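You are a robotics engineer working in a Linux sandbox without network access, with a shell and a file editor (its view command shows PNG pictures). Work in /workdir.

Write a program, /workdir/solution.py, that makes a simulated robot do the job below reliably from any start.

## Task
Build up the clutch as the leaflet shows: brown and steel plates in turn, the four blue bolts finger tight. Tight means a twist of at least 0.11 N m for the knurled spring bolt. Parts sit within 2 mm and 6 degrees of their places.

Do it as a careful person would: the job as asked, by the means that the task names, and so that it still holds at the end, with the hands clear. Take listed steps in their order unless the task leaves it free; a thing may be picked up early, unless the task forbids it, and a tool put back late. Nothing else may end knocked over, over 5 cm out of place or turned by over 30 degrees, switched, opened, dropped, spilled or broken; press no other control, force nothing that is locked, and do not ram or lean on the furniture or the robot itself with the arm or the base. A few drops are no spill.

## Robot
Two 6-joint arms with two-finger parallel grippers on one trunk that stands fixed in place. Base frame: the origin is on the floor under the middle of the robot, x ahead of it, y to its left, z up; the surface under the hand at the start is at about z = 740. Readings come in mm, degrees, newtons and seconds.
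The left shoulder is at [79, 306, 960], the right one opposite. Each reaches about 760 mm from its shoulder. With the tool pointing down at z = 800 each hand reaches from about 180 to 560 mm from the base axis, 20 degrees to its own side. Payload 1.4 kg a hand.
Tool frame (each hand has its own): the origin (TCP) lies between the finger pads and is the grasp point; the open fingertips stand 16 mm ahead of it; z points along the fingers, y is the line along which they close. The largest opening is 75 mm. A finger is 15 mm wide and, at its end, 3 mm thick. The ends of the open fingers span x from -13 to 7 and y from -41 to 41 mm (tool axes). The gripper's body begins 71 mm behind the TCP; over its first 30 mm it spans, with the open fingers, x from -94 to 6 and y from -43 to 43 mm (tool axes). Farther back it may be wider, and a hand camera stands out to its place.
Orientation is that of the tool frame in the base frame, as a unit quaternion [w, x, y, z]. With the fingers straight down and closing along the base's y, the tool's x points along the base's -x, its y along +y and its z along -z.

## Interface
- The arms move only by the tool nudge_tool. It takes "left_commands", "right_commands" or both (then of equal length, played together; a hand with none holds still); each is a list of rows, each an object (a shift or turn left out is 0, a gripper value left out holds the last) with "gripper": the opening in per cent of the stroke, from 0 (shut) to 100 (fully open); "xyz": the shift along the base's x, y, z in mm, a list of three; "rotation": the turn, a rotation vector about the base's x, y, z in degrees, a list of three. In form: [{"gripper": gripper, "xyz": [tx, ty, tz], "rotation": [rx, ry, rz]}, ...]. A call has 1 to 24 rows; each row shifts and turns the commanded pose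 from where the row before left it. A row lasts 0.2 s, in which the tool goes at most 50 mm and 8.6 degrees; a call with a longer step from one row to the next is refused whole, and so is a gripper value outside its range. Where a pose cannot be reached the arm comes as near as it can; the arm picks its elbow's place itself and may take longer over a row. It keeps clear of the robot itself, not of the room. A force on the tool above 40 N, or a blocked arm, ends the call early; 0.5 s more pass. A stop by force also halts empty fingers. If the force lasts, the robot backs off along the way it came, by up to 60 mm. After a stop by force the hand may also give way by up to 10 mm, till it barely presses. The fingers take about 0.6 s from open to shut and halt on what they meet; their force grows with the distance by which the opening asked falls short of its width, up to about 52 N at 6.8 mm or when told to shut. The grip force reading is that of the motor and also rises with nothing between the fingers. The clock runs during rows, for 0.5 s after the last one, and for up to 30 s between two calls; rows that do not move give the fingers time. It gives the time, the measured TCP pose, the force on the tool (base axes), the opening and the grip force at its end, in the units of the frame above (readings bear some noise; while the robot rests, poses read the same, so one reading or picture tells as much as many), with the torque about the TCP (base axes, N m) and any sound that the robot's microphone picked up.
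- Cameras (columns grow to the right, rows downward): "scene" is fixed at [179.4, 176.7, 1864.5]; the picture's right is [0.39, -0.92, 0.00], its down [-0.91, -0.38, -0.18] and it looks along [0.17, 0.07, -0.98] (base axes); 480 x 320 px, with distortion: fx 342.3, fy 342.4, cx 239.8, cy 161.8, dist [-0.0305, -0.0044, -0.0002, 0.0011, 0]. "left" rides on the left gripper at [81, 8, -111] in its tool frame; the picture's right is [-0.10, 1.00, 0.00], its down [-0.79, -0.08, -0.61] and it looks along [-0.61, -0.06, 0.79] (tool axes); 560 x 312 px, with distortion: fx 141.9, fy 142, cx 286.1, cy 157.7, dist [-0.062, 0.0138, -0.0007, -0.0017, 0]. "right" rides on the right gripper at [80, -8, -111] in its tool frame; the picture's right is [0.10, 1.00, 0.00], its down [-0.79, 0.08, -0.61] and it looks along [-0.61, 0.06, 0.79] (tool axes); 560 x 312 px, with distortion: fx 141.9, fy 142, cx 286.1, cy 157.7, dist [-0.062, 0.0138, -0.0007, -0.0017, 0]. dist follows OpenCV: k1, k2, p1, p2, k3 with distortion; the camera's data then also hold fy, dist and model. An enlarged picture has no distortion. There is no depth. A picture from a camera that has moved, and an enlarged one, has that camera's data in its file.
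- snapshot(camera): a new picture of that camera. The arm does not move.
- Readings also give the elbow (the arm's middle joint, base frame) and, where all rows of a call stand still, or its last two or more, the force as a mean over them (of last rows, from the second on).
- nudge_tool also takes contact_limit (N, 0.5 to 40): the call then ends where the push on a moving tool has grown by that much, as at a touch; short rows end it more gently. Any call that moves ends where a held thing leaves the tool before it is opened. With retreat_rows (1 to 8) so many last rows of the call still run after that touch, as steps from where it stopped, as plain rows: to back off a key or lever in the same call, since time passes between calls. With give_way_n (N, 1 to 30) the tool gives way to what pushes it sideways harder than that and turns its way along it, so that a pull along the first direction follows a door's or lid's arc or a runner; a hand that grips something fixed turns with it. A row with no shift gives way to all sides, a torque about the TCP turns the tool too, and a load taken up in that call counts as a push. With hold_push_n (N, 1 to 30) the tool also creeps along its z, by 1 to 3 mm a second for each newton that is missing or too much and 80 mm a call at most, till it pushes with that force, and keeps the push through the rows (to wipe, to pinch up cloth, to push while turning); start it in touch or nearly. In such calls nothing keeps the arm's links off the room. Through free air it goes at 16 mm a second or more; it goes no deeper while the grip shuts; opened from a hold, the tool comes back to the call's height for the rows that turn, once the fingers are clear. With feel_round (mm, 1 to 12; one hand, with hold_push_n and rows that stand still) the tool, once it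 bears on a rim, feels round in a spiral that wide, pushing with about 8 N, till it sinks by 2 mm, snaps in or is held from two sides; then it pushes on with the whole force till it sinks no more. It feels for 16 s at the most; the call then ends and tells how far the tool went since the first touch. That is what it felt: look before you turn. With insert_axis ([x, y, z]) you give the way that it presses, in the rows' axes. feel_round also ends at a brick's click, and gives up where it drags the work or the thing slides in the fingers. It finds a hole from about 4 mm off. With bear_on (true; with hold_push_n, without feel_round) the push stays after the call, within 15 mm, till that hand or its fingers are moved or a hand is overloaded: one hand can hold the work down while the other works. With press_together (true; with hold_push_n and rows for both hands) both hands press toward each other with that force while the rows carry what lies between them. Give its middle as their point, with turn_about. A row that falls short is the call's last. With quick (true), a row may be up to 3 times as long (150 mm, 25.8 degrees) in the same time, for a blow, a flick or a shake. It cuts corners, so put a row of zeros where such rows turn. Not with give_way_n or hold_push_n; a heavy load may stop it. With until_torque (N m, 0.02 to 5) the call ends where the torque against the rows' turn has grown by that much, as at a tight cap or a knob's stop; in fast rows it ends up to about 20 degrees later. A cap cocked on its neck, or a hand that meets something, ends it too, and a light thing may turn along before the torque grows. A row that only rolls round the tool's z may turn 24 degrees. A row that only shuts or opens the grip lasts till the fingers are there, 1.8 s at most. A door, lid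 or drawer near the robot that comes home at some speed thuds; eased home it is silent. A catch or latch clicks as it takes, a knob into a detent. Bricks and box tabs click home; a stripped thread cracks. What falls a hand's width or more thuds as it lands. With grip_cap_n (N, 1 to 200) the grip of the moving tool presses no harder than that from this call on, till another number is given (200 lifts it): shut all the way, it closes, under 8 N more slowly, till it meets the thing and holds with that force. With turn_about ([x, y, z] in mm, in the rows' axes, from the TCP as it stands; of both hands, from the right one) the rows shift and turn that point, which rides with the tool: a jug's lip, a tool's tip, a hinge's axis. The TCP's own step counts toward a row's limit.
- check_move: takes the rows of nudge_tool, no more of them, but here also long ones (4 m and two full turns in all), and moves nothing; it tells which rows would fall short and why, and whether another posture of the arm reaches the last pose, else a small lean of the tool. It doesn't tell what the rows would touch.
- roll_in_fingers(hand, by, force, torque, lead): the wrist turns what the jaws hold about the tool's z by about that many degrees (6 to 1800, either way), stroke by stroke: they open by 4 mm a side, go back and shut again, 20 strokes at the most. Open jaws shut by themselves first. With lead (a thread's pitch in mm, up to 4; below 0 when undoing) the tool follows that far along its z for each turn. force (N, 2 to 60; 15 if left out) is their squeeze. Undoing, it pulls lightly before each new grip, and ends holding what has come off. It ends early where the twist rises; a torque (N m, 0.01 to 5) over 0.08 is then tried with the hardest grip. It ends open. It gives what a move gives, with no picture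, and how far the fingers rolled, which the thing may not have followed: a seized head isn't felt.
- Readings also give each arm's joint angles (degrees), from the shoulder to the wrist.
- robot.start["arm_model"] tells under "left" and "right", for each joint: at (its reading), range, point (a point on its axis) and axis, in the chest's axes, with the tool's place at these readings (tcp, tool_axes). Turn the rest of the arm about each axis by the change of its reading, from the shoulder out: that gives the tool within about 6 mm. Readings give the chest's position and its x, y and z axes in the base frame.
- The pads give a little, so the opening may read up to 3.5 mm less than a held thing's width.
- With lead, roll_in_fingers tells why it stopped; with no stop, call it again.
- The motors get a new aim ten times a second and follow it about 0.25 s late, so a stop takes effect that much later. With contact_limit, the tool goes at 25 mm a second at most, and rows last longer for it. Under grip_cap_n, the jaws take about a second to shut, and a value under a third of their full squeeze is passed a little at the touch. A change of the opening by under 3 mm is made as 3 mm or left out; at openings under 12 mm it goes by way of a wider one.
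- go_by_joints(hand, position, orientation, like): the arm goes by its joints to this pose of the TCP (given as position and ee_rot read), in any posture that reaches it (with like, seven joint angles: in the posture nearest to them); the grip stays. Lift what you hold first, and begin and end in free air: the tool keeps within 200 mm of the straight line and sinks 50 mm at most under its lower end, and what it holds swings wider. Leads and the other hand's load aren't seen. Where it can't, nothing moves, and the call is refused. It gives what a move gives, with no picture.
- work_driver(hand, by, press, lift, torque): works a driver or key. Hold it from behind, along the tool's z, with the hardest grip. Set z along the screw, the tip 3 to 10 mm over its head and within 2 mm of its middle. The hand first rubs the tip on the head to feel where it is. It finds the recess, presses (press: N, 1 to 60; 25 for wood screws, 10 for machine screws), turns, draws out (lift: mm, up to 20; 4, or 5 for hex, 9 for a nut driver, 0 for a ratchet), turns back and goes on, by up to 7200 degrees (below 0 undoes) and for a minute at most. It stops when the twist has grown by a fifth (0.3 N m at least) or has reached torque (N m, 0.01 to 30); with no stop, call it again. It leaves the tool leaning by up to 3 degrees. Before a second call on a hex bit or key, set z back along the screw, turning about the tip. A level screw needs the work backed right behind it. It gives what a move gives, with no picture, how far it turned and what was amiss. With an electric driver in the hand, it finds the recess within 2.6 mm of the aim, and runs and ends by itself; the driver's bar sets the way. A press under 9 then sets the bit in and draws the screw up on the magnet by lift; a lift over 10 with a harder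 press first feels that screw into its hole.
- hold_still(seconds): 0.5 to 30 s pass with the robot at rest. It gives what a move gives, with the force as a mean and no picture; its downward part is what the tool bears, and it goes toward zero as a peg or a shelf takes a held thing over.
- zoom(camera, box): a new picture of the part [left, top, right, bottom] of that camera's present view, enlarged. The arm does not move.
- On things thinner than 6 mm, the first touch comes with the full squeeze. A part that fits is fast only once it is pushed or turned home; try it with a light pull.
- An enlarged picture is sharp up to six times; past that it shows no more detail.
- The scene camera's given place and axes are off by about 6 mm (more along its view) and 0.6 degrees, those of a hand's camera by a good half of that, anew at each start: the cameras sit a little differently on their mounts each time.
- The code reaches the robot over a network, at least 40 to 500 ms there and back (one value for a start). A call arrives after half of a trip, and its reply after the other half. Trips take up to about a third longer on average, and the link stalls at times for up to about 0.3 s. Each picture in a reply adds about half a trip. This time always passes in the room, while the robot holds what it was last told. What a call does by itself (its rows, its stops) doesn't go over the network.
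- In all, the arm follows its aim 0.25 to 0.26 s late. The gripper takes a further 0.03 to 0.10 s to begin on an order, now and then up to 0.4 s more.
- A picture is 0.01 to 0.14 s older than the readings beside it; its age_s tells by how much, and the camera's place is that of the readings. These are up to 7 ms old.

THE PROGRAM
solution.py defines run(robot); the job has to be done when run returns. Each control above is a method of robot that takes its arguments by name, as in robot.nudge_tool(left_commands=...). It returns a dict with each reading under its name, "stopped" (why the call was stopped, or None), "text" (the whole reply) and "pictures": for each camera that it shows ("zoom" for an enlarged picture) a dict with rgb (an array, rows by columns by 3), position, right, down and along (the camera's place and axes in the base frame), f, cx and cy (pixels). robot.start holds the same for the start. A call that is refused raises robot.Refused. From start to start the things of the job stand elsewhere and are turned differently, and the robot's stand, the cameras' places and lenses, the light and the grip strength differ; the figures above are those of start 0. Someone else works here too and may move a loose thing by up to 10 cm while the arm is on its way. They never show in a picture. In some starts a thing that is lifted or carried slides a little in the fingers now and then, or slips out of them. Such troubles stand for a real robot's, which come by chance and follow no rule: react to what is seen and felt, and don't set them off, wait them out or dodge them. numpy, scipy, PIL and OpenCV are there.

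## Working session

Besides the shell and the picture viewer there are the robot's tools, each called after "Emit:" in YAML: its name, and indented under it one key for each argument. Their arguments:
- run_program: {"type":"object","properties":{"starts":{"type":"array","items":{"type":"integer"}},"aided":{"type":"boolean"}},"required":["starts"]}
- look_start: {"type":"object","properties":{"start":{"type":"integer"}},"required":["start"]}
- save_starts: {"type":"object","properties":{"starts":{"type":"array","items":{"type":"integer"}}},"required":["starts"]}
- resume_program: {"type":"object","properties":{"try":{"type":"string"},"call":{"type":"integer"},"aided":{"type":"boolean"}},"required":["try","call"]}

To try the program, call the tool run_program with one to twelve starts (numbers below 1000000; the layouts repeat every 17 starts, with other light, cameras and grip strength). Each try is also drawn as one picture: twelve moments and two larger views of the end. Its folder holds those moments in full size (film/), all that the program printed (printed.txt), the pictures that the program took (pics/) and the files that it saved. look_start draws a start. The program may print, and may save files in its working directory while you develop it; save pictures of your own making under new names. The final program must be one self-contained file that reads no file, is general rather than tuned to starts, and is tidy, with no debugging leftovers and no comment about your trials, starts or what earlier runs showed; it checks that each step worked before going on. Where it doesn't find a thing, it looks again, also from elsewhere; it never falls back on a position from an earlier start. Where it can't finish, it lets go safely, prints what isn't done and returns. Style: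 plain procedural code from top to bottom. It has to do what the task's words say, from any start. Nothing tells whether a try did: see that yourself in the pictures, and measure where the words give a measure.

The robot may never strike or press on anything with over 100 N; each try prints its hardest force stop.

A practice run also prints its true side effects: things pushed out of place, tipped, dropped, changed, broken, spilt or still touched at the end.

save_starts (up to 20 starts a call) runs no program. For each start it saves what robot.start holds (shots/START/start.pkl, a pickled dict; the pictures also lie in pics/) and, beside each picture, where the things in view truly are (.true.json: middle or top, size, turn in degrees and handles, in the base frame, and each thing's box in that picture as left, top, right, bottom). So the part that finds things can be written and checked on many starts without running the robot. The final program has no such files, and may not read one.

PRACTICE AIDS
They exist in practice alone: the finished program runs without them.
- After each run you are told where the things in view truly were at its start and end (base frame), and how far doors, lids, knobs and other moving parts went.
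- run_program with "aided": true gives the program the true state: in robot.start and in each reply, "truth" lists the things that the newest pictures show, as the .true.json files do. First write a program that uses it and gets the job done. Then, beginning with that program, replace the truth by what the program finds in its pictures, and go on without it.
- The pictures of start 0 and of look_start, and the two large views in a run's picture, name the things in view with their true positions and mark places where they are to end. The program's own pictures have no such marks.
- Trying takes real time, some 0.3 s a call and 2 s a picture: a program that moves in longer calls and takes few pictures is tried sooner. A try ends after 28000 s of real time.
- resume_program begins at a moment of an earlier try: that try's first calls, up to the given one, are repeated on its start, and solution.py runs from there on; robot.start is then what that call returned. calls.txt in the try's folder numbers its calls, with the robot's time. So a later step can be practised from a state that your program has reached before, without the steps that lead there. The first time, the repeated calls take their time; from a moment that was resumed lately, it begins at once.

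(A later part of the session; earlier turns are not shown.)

```bash
cd /workdir && sed -n '1420,1900p' /tmp/final.py
```

```text
    outward, height = (BLADE @ R.T @ np.c_[polar(1, heading), [0, 0, 1]]).T
    lowest = height.argmin()
    level = height[lowest] + part["touch"] - part["tip"]
    middle = (np.interp(level, height[lowest::-1], outward[lowest::-1])
              + np.interp(level, height[lowest:], outward[lowest:])) / 2
    return frame(polar(side * part["offset"], heading + 90) - polar(middle, heading, height[lowest] - part["tip"]), R)


def fingertips(T, opening):
    """The corners of the fingers' ends."""
    return apply(T, [[x, side * (opening / 2 + 2), FINGER_END] for x in BLADE[1:3, 0] for side in (1, -1)])


def solid_points(T, solids):
    """Points on a thing's tubes."""
    points = [polar(outer, a, z) + [*centre, 0] for centre, _, outer, low, high in solids
              for a in np.arange(0, 360, max(5, 170 / outer)) for z in np.arange(high, low, -6)]
    return apply(T, np.reshape(points, (-1, 3)))


def site_at(bot, hand, place, opening, things=(), **more):
    """The site at a place.  In the way are the basket, the green tray's rim and empty sockets, and the given things."""
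    shift = bot["shift"][hand]
    solids = [(T, KINDS[name]["solids"]) for name, T in things]
    solids += [(flat(*T[:2, 3], TABLE), [((0, 0), 0, 8.5, 6, SOCKET_TOPS[name])]) for name, T in bot["vacated"]
               if name in SOCKET_TOPS]
    points = [solid_points(T, tubes) for T, tubes in solids if 8 < apart(T, place) < 190]
    points += [apply(T, tray_outline(67, 107, 12, 12, ANY, np.zeros(3))[:, :3]) for T in bot["places"]["green tray"]]
    points = np.vstack(points + [solid_points(locate(bot, "basket"), bot["solids"] + KINDS["basket"]["solids"][:1])])
    return {"pose": shift @ place, "back": inv(shift), "opening": opening, "rails": False, "floor": 0.0, "screens": [],
            "failed": [], "hover": [],
            "obstacles": apply(shift, points[np.linalg.norm(points - place[:3, 3], axis=1) < 190]), **more}


def source_site(bot, hand, part, place, things):
    """Plates lie on rails that run away from the robot, so the fingers have to close across them."""
    shift = bot["shift"][hand]
    return site_at(bot, hand, place, part["width"] + part["gap"], things,
                   rails=part["offset"] > 0 and tilt_of(place) < 8, floor=lowest_of(part, place) if part["fallen"]
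                   else 0.0, marks=part_outline(part, shift @ place, 2),
                   screens=[(shift @ T, KINDS[name]["solids"]) for name, T in things
                            if 8 < apart(T, place) < 130 and name in SMALL_PARTS],
                   failed=[shift @ T for T in bot["failed grips"] if apart(T, place) < part["radius"] + 25],
                   hover=[T for T in [bot["pose"][hand]] if apart(T, shift @ place) < part["offset"] + 35])


def target_site(bot, hand, part, target):
    site = site_at(bot, hand, target["place"] @ flat(0, 0, -max(0, target["need"]) - target["extra"]),
                   part["width"] + 3, rails=target["rails"])
    return {**site, "obstacles": np.zeros((0, 3))} if part["offset"] else site


def sink_of(site, T):
    """How far the open fingers reach under the floor on which a fallen part lies."""
    return site["floor"] - fingertips(site["back"] @ T, site["opening"])[:, 2].min()


def reach_cost(hand, T):
    """How awkward a tool pose is, counting the lift from it."""
    if abs(wrap(heading_of(T) - bearing_of(T[:3, 3], shoulder(hand)))) > 95:
        return np.inf
    margin = min(joint_margin(hand, T), joint_margin(hand, raised(T, max(30.0, CARRY_HEIGHT + 25 - T[2, 3]))))
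    if margin < 0:
        return np.inf
    q = inverse(hand, T)
    front = min(apply(T, CAMERA_BODY)[0], apply(T, BODY_RIM)[:, 0].min() + 5)
    return 0.5 * abs(q[5]) + abs(q[4] - 90) + 10 * max(0.0,
                                                       TRUNK_FRONT
                                                       - front) + 4 * max(0.0, 70 - q[2]) + 100 * max(0.0, 4 - margin)


def site_cost(hand, T, site):
    """How awkward a tool pose is at a site, with how near the hand and its camera come to other things."""
    cost, placed_tool = reach_cost(hand, T), site["back"] @ T
    if cost > OUT_OF_REACH:
        return np.inf
    sink = max(0.0, sink_of(site, T))
    if sink > 8 or min(apply(placed_tool, CAMERA_BODY)[2] - 18,
                       apply(placed_tool, BODY_RIM)[:, 2].min()) + sink < TABLE + 17:
        return np.inf
    points = apply(inv(T), site["obstacles"])
    body = np.maximum(np.hypot(*(points - BODY_FACE)[:, :2].T) - BODY_RADIUS, points[:, 2] - BODY_FACE[2])
    clearance = np.minimum(np.linalg.norm(points - CAMERA_BODY, axis=1) - 18, body - 3).min(initial=99)
    points = points[in_fingers(points, site["opening"], 5)]
    cost += sum(more for margin, more in ((0.5, 150), (2, 40), (3.5, 20), (5, 10))
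                if clearance < margin or in_fingers(points, site["opening"], margin).any())
    cost += sum(120 * behind_solids(apply(inv(pose), site["marks"]), apply(inv(pose) @ T, CAMERA_LENS), solids).mean()
                for pose, solids in site["screens"])
    cost += sum(110 * np.exp(-apart(failed, T) / 60 - angle_between(failed, T) / 45) for failed in site["failed"])
    cost += sum(np.clip(0.5 * angle_between(hover, T) - 7, 0, 30) for hover in site["hover"])
    cost += 6 * max(0.0, TABLE + 12 - fingertips(placed_tool, 0)[:, 2].min() - sink) * (site["floor"] > 0)
    return cost + 15 * sink + 8 * site["rails"] * max(0.0, abs(wrap(heading_of(placed_tool), 180)) - 25)


def turn_costs(hand, site, grasp, step):
    return {turn: site_cost(hand, site["pose"] @ flat(0, 0, 0, turn) @ grasp, site) for turn in range(0, 360, step)}


def plan_grasp(bot, hand, part, place, things, target):
    """The easiest grip with which the hand can take the part at its place and set it at the target, or None."""
    first, step = part["headings"]
    ends = [place] + [place @ frame((0, 0, part["top"]),
                                    rot(0, 180))] * (part["name"] in REVERSIBLE and tilt_of(place) > 60)
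    sources, goal, plans = [source_site(bot, hand, part, end, things)
                            for end in ends], target_site(bot, hand, part, target), []
    for lean, side in [(lean, side) for lean in range(8, 57, 4) for side in ((1, -1) if part["offset"] else (1,))]:
        grasp = grasp_pose(part, first, lean, side)
        setting = turn_costs(hand, goal, grasp, step)
        for k, source in enumerate(sources) if min(setting.values()) < OUT_OF_REACH else ():
            for turn, cost in turn_costs(hand, source, grasp, step).items():
                cost += min(setting[other % 360] for other in range(turn, turn + 360, part["period"] or step))
                plans.append((cost + lean, lean, side, first + turn, k))
    cost, lean, side, heading, k = min(plans, default=[np.inf] * 5)
    if cost > OUT_OF_REACH + 150 * part["fallen"]:
        return None
    return {"cost": cost, "hand": hand, "part": part, "site": sources[k], "target": target,
            "grasp": grasp_pose(part, heading, lean, side),
            "pivot": polar(side * part["offset"], heading + 90, part["touch"])}


def basket_target(bot, part, spot):
    return {"place": locate(bot, "basket") @ flat(*spot, part["mouth"]), "landmark": "basket", "need": part["need"],
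            "extra": part["extra"], "tolerance": part["tolerance"], "rails": False, "guided": True}


def landmark_for(bot, place):
    """The basket or the green tray, whichever stands nearer to a place."""
    return min([name for name in ("basket", "green tray") if bot["places"][name]],
               key=lambda name: apart(bot["places"][name][0], place))


def noted_parts(bot):
    return [(name, T) for name in KINDS if "width" in KINDS[name] for T in bot["places"][name]]


def free_places(bot, names):
    """Where parts of these kinds were taken away and nothing stands now, by kinds and the nearest first."""
    return [T for name in names
            for other, T in sorted(bot["vacated"], key=lambda entry: distance_from(BUILDER, entry[1]))
            if other == name and all(apart(T, taken) > KINDS[name]["radius"] + 12 for _, taken in noted_parts(bot))]


def stands_for(bot, part, names):
    """Targets for setting a part down upright.  The pressure plate is narrower underneath than the rails are long."""
    places = [flat(*T[:3, 3]) @ (flat(-20, 0, 0, 45) if part["name"] == "pressure plate" else np.eye(4))
              for T in free_places(bot, names)]
    return [{"place": T, "landmark": landmark_for(bot, T), "need": -5.0, "extra": 3.5, "tolerance": 3.5,
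             "rails": part["offset"] > 0, "guided": False} for T in places]


def clearings(bot):
    """Places with a bare floor: the lane between the brown plates' rails, and where pusher and springs stood."""
    rails = [T[:2, 3] for name, T in bot["vacated"] if name == "brown plate"]
    lane = [flat(*(np.min(rails, axis=0) + np.max(rails, axis=0)) / 2 - [nearer, 0], TABLE + 4)
            for nearer in LANE if len(rails) > 3]
    return lane + [flat(*T[:2, 3], TABLE + 4) for T in free_places(bot, ["pusher", "spring"])[:3]]


def floor_costs(bot, hand):
    """How awkward it is to touch the floor, by clearing, heading and lean.  Only the lane is roomy."""
    sites = [site_at(bot, hand, place, 36.0, noted_parts(bot)) for place in clearings(bot)]
    costs = {(k, heading, lean): site_cost(hand, site["pose"] @ grasp_pose(FINGERTIPS, heading, lean), site)
             + 60 * (k >= len(LANE)) + 5 * k for k, site in enumerate(sites) for heading in range(0, 360, 15)
             for lean in FLOOR_LEANS}
    return {key: cost for key, cost in costs.items() if cost < OUT_OF_REACH}


def plan_laying(part, axis, costs, builder_costs):
    """Where and how to lay down a part whose axis points this way in the hand, so that the builder can take it again
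    for the basket: the pusher upright, the others on their sides.  Gives (cost, clearing, heading, lean)."""
    options, on_side = [(np.inf, 0, 0, 0)], part["name"] in REVERSIBLE + ["bolt"]
    for lean in FLOOR_LEANS:
        pointing = tool_rotation(0, lean) @ axis
        tilt, turn = np.degrees(np.arccos(np.clip(pointing[2], -1, 1))), 15 * round(bearing_of(pointing) / 15)
        for (k, heading, _), cost in [entry for entry in costs.items() if entry[0][2] == lean]:
            ends = [(k, (heading + turn + end) % 360, FLOOR_LEANS[0])
                    for end in (0, 180 * (part["name"] in REVERSIBLE))]
            onward = min(builder_costs.get(key, 400.0) for key in ends) if on_side else 0.0
            options.append((cost + onward + 6 * abs(tilt - 90 * on_side), k, heading, lean))
    return min(options)


def plan_turning(bot, hand, part, place, things):
    """The easiest grip, across it or by its ends, with which the hand can take a fallen small part to a clearing, or
    None."""
    costs, builder_costs = floor_costs(bot, hand), floor_costs(bot, BUILDER)
    along, tilt, plans = bearing_of(place[:3, 2]), tilt_of(place), []
    grips = [(part, [along, along + 180] if 15 < tilt < 165 else range(0, 360, 15))]
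    if abs(tilt - 90) < 12 and part["name"] != "pusher":
        ends = {"width": part["top"] - part["low"], "touch": (part["top"] + part["low"]) / 2, "squeeze": 15}
        grips.append(({**part, **ends}, [along + 90, along - 90]))
    for gripped, headings in grips:
        site, point = source_site(bot, hand, gripped, place, things), apply(place, [0, 0, gripped["touch"]])
        depth = {"tip": -np.clip(point[2] - site["floor"], 1.0, part["radius"] + 1), "touch": 0.0, "offset": 0.0}
        for lean, heading in [(lean, heading) for lean in FLOOR_LEANS for heading in headings]:
            grasp = inv(place) @ frame(point) @ grasp_pose(depth, heading, lean)
            cost = site_cost(hand, site["pose"] @ grasp,
                             site) + 2 * max(0, 7 - lean) + 0.5 * lean + 40 * (gripped is not part)
            if cost < OUT_OF_REACH:
                plans.append({"cost": cost + plan_laying(part, grasp[2, :3], costs, builder_costs)[0], "hand": hand,
                              "part": gripped, "site": site, "target": None, "grasp": grasp,
                              "pivot": np.array([0, 0, gripped["touch"]])})
    return min([plan for plan in plans if plan["cost"] < np.inf], key=lambda plan: plan["cost"], default=None)


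def choose_route(bot, part, place, things, target, far):
    """Which hand takes the part, with which grip and where to: the builder to the basket if that is easy, else either
    hand to a nearer place.  A small part that has tipped over goes to a clearing first, where there is room to take it
    from the side."""
    nearer = EASY_REACH if part["fallen"] else distance_from(BUILDER, place) - 30
    best, any_stand = [[stand for stand in stands_for(bot, part, names)
                        if distance_from(BUILDER, stand["place"]) < nearer]
                       for names in (part["stands"][:1], part["stands"])]
    routes = [(HELPER, stand) for stand in best[:2]
              if far] + [(BUILDER, target)] + [(hand, stand) for stand in any_stand[:4] for hand in SIDE]
    turnings = [(hand, None) for hand in SIDE if part["fallen"] and part["name"] in SMALL_PARTS]
    cramped = tilt_of(place) > 70 and all(apart(place, clearing) > 40 for clearing in clearings(bot))
    for choices in (turnings * cramped + routes, turnings):
        plans = []
        for hand, goal in choices:
            plan = plan_grasp(bot, hand, part, place, things,
                              goal) if goal else plan_turning(bot, hand, part, place, things)
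            plans += [(site_cost(hand, plan["site"]["pose"] @ plan["grasp"], plan["site"]), plan)] if plan else []
            if plans and plans[-1][0] < OUT_OF_REACH / 2:
                break
        if plans:
            plan = min(plans, key=lambda entry: entry[0])[1]
            return plan
    rule_out(bot, part, place)
    raise RuntimeError(f"the {part['name']} is out of reach")


# ---------------------------------------------------------------- steering by pictures
# A sighting is the tool's goal as the newest picture shows it, the way up from there, and the tool's point that counts.

def miss_of(bot, hand, seen):
    """How far the hand is from a sighted goal: sideways (a vector), above it, and turned."""
    here = bot["pose"][hand]
    miss = apply(here, seen["point"]) - apply(seen["goal"], seen["point"])
    above = float(miss @ seen["up"])
    return miss - above * seen["up"], above, angle_between(here, seen["goal"])


def way_again(bot, hand, seen, height, clear):
    """Legs that rise to `clear` over the goal and come down to `height` over it.  Small misses are partly chance,
    so they are only partly made up for."""
    here, up = bot["pose"][hand], seen["up"]
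    aside, above, turn = miss_of(bot, hand, seen)
    R = seen["goal"][:3, :3] if turn > 1.2 else here[:3, :3]
    point = apply(here, seen["point"])
    for miss in (aside, (above - height) * up):
        point = point - miss * np.clip(0.4 + np.linalg.norm(miss) / 6, 0.55, 1.0)
    legs = [(raised(here, clear - above, up), 12)] if clear - above > 2 else []
    return legs + way_down(hand, frame(point - R @ seen["point"], R), max(clear - height, 13.0), up)


def steer(bot, hand, sight, height, clear, tolerance, heights, angle=2.0, ground=0.0):
    """Comes down again and again till a picture shows the hand at `height` over the goal, or resting on something
    within `ground` over that.  Gives that sighting."""
    pressed, blocked = 0.0, 0
    for attempt in range(12):
        seen = sight()
        aside, above, turn = miss_of(bot, hand, seen)
        slack = 1 + 0.15 * max(0, attempt - 3)
        down = heights[0] * slack < above - height < max(heights[1] * slack, ground * (pressed > 0))
        if down and np.linalg.norm(aside) < tolerance * slack and turn < angle * slack:
            return seen
        if pressed > 6 and not down and above - height < 14:
            raise RuntimeError("the hand comes down on something")
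        far = np.linalg.norm(aside) > 6 or turn > 5
        legs = way_again(bot, hand, seen, max(height, clear) if far else above if down and pressed else height, clear)
        move(bot, hand, legs)
        short = (bot["pose"][hand] - legs[-1][0])[:3, 3] @ seen["up"]
        pressed = pressed + min(short, 4.0) if short > 1.5 else pressed * (down and short > -1.5)
        blocked += fell_short(bot)
        if blocked > 2:
            raise RuntimeError("the hand can't get to its goal")
    raise RuntimeError("the hand doesn't settle at its goal")


# ---------------------------------------------------------------- picking

def part_outline(part, pose, extra=0.0):
    return outline(pose, part["radius"] + extra, part["low"] - extra / 2, part["top"] + extra / 2)


def play_in_fingers(part, pose, pivot):
    """Information matrix of a gripped part's pose: it mostly pivots between the pads or slides along its axis."""
    pads = inv(pose) @ frame(apply(pose, pivot))
    moves = np.array([log6(pads @ exp6(0.01 * unit) @ inv(pads)) / 0.01 for unit in np.eye(6)]).T
    loose = part["loose"]
    spread = moves @ np.diag(np.array([loose, 0.3, loose, 3 * loose, part["pitch"], 3 * loose]) ** 2) @ moves.T
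    return np.linalg.inv(spread + np.diag([0, 0, 0.7 ** 2, 0, 0, 2.0 ** 2]))


def check_held(bot, hand, view=None):
    """Finds how the held part sits in the fingers.  Once that is known, it takes a clearly better fit to believe in a
    jump."""
    held, tool = bot["held"][hand], bot["pose"][hand]
    shape, guess = held["part"]["bare"], tool @ held["pose"]
    view = view or look(bot, hand, part_outline(held["part"], guess, 5))
    view = {**view, "hidden": covering(bot, hand, with_held=False)}
    starts = [(guess, (3,)), (guess, (9, 6))]
    starts += [(T, (9, 6)) for _, T in shifted_poses(view, visible(view, shape, guess), guess, 25)]
    fits = [refit(view, shape, T, held["play"], tool @ held["taken"], reaches) for T, reaches in starts]
    jumps = [np.linalg.norm((T - guess)[:3, 3]) > 1.2 or tilt_of(inv(guess) @ T) > 2 for T, _ in fits]
    pose, share = fits[np.argmax([share - 0.12 * (jump and held["seen"]) for (_, share), jump in zip(fits, jumps)])]
    if share > held["part"]["sure"] - 0.32:
        held["pose"], held["seen"] = inv(tool) @ pose, True


def look_round(bot, hand, part, place):
    """From over a place: the part as it lies there, its place, the things round it, and whether it is seen to lie
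    level."""
    name, small = part["name"], part["name"] in SMALL_PARTS
    landmark = landmark_for(bot, place) if part["fallen"] else "green tray" if small else None
    level = bool(landmark and see_landmark(bot, hand, landmark, 30))
    view = look(bot, hand, part_outline(part, bot["shift"][hand] @ place, 50 if small else 40))
    spots, back, things = spots_round(middle_of(part, place), 56 if small else 48), inv(bot["shift"][hand]), []
    if part["fallen"]:
        found = find_fallen(bot, hand, view, name, spots)
        found = [entry[1:]
                 for entry in sorted(found, key=lambda entry: -entry[0] - 0.25 * same_attitude(name, entry[2], place))]
    else:
        things = [(other, back @ T)
                  for other, T in find(bot, hand, view, SMALL_PARTS if small else [name], spots, name)]
        found = sorted([(part, T) for other, T in things if other == name], key=lambda entry: apart(entry[1], place))
    if not found:
        rule_out(bot, part, place)
        raise RuntimeError(f"the {name} is not where it was seen")
    part, seen = found[0]
    taken = [T for _, T in things] + [place] * (not part["fallen"])
    things += [(other, T) for other, T in noted_parts(bot)
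               if other in SMALL_PARTS and all(apart(T, known) > 14 for known in taken)]
    return part, seen, [(other, T) for other, T in things
                        if T is not seen], level and tilt_of(seen) < (7 if part["fallen"] else 2.5)


def grip(bot, plan, things, level):
    """From over the part: comes down round it, grips it and lifts it."""
    hand, part, site, planned = plan["hand"], plan["part"], plan["site"], plan["site"]["pose"]
    shift, pose, grasp = inv(site["back"]), planned, plan["grasp"]
    things = [(name, shift @ T) for name, T in things]
    along_axis = tilt_of(site["back"] @ pose) < 50 and plan["target"] is not None
    up = pose[:3, 2] if along_axis else shift[:3, 2]
    to_floor = part["fallen"] and (part["top"] < 5 or sink_of(site, pose @ grasp) > -2.5)
    press = (part["press"] + min(len(site["failed"]), 3)) * to_floor
    if to_floor:
        grasp = inv(pose) @ raised(pose @ grasp, sink_of(site, pose @ grasp) * (part["top"] > 5) - press, up)
    clear = (part_outline(part, pose) @ up).max() - (fingertips(pose @ grasp, 0) @ up).min() + 5
    tumbled = part.get("tilt", 0) > 0
    level, slide = level or "tilt" in part, 5.0 if not tumbled else 0.5 if part["name"] == "push rod" else 2.0
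    upright = shift[:3, 2] if level else pose[:3, 2]
    tilt = (0.15 if part["name"] == "bolt" else 0.6) if level else 4.0 if part["fallen"] else 1.5
    bot["failed grips"].append(site["back"] @ pose @ grasp)
    move(bot, hand, way_down(hand, raised(pose @ grasp, clear + 3, up), 13))

    def sight():
        nonlocal pose
        expected = with_tilt(pose, upright, part.get("tilt", 0))
        for radius in (7, 21):
            view = {**look(bot, hand, part_outline(part, pose, radius)), "hidden": covering(bot, hand, others=things)}
            seen, share = search(view, part["shape"], pose, resting(expected, slide, tilt, 3), radius, (0,), 0.9,
                                 expected, not tumbled)
            if share > 0.4 - 0.07 * tumbled:
                pose = seen
                spin = 0.0 if part["period"] else yaw_of(inv(planned) @ pose)
                return {"goal": pose @ flat(0, 0, 0, -spin) @ grasp, "up": pose[:3, 2] if along_axis else up,
                        "point": [0, 0, FINGER_END]}
        raise RuntimeError(f"the {part['name']} is lost from sight")

    ground = 3 + 1.5 * press + part["radius"] * (to_floor and tumbled)
    seen = steer(bot, hand, sight, 0.0, clear, 1.6 + 0.8 * part["fallen"], (-1.5, 1.2),
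                 2.0 + 2 * part["fallen"], ground)
    taken, pivot = inv(bot["pose"][hand]) @ pose, plan["pivot"]
    if play(bot, hand, [grip_row(0)], grip_cap_n=part["squeeze"]):
        send(bot, hand, [grip_row(0)])
    if not -5 < bot["opening"][hand] - part["width"] < 2:
        send(bot, hand, [grip_row(part["width"] + part["gap"])])
        raise RuntimeError(f"the fingers missed the {part['name']}")
    bot["failed grips"].pop()
    taken = frame([0, -apply(taken, pivot)[1], 0]) @ taken
    bot["held"][hand] = {"part": part, "pose": taken, "taken": taken, "play": play_in_fingers(part, taken, pivot),
                         "seen": False, "for basket": bool(plan["target"]) and plan["target"]["guided"],
                         "origin": bot["pose"][hand], "ways tried": 0}
    return seen["up"]


def pick(bot, part, place, target):
    """Takes the part at a place, by the route that suits what a close look shows.  Gives that plan."""
    name, noted, far = part["name"], place, distance_from(BUILDER,
                                                          place) > EASY_REACH + 65 * (part["name"] == "brown plate")
    things, level, hand = [entry for entry in noted_parts(bot) if entry[0] in SMALL_PARTS], False, None
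    for side in SIDE if name in SMALL_PARTS else ():
        bot["shift"][side] = bot["last shift"].get((side, landmark_for(bot, place)), bot["shift"][side])
    for turn in range(5):
        plan = choose_route(bot, part, place, things, target, far)
        goal = plan["site"]["pose"] @ plan["grasp"]
        hover = raised(goal,
                       part_outline(part, plan["site"]["pose"])[:, 2].max() - fingertips(goal, 0)[:, 2].min() + 45)
        opening = plan["part"]["width"] + part["gap"]
        if plan["hand"] == hand and (turn > 1 or angle_between(bot["pose"][hand], hover) < 15):
            break
        hand = plan["hand"]
        park(bot, OTHER[hand])
        travel(bot, hand, hover, opening)
        part, place, things, level = look_round(bot, hand, part, place)
    else:
        raise RuntimeError(f"neither hand gets at the {name}")
    if apart(bot["pose"][hand],
             hover) > 12 or abs(bot["opening"][hand] - opening) > 3 or angle_between(bot["pose"][hand], hover) > 25:
        travel(bot, hand, hover, opening)
    up = grip(bot, plan, things, level)
    bot["loose"] = None
    if not part["fallen"]:
        forget(bot, name, place)
        origin = flat(*(place if level else noted)[:2, 3], TABLE + part["rest"])
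        bot["vacated"] += [(name, origin)] * all(apart(origin, T) > part["radius"] + 10 for _, T in bot["vacated"])
    lift(bot, hand, 40, up)
    return plan


# ---------------------------------------------------------------- setting parts down

def see_target(bot, hand, target, radius=7):
    held = bot["held"][hand]
    near = apart(bot["places"][target["landmark"]][0], target["place"]) < 60
    more = part_outline(held["part"], bot["pose"][hand] @ held["pose"], 3) if near else np.zeros((0, 3))
    for landmark, wider in [(target["landmark"], 0),
                            (target["landmark"], 35)] + [("basket", 40)] * (target["landmark"] != "basket"):
        view = see_landmark(bot, hand, landmark, radius + wider, more)
        if view:
            target["landmark"] = landmark
            return view if near else None
    raise RuntimeError(f"the {target['landmark']} is lost from sight")


def aim_at(bot, hand, target, offset=0.0):
    """The sighting that has the held part at the target, `offset` farther from the hand."""
    held, place = bot["held"][hand], bot["shift"][hand] @ target["place"]
    slant = max(0.0, tilt_of(inv(held["taken"]) @ held["pose"]) - held["part"]["slant"])
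    goal = place @ flat(0, 0, 0, held["turn"]) @ inv(with_tilt(held["pose"], held["taken"][:3, 2], slant))
    return {"goal": frame(polar(offset, heading_of(goal))) @ goal, "up": place[:3, 2],
            "point": apply(held["pose"], [0, 0, held["part"]["low"]])}


def setting_costs(bot, hand, target):
    """How awkward it is to set the held part at the target, for each turn in which it fits there."""
    held = bot["held"][hand]
    return turn_costs(hand, target_site(bot, hand, held["part"], target), inv(held["pose"]),
                      held["part"]["period"] or 5)


def lower_in(bot, hand, target):
    """Lowers the held part step by step from where it hovers.  Tells whether it went in, and where the hand was last
    sent."""
    seen, need = aim_at(bot, hand, target), target["need"]
    sent, aimed = bot["pose"][hand], miss_of(bot, hand, seen)[1]
    step = aimed + np.clip(need + 3, 0, 2.5)
    while True:
        lower = raised(sent, -step, seen["up"])
        move(bot, hand, [(lower, 2.5)], origin=sent)
        sent, aimed = lower, aimed - step
        see_target(bot, hand, target)
        above = miss_of(bot, hand, aim_at(bot, hand, target))[1]
        if above < -need or above - aimed > (3.5 if above > -1 else 5.5):
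            return above < -need, sent
        step = np.clip(need + aimed + 1, 3, max(3, 3 - aimed))


def come_over(bot, hand, target, height):
    """Carries the held part to this height over the target, turned as is easiest there."""
    held = bot["held"][hand]
    part = held["part"]
    bot["shift"][hand] = bot["last shift"].get((hand, target["landmark"]), bot["shift"][hand])
    costs = setting_costs(bot, hand, target)
    held["turn"] = min(costs, key=costs.get)
    if costs[held["turn"]] == np.inf:
        raise RuntimeError(f"the {part['name']} can't be set as it is held")
    over = max(0, TABLE + POST_TOP - target["place"][2, 3] - part["low"]) + 25
    travel(bot, hand, raised(aim_at(bot, hand, target)["goal"], over))
```

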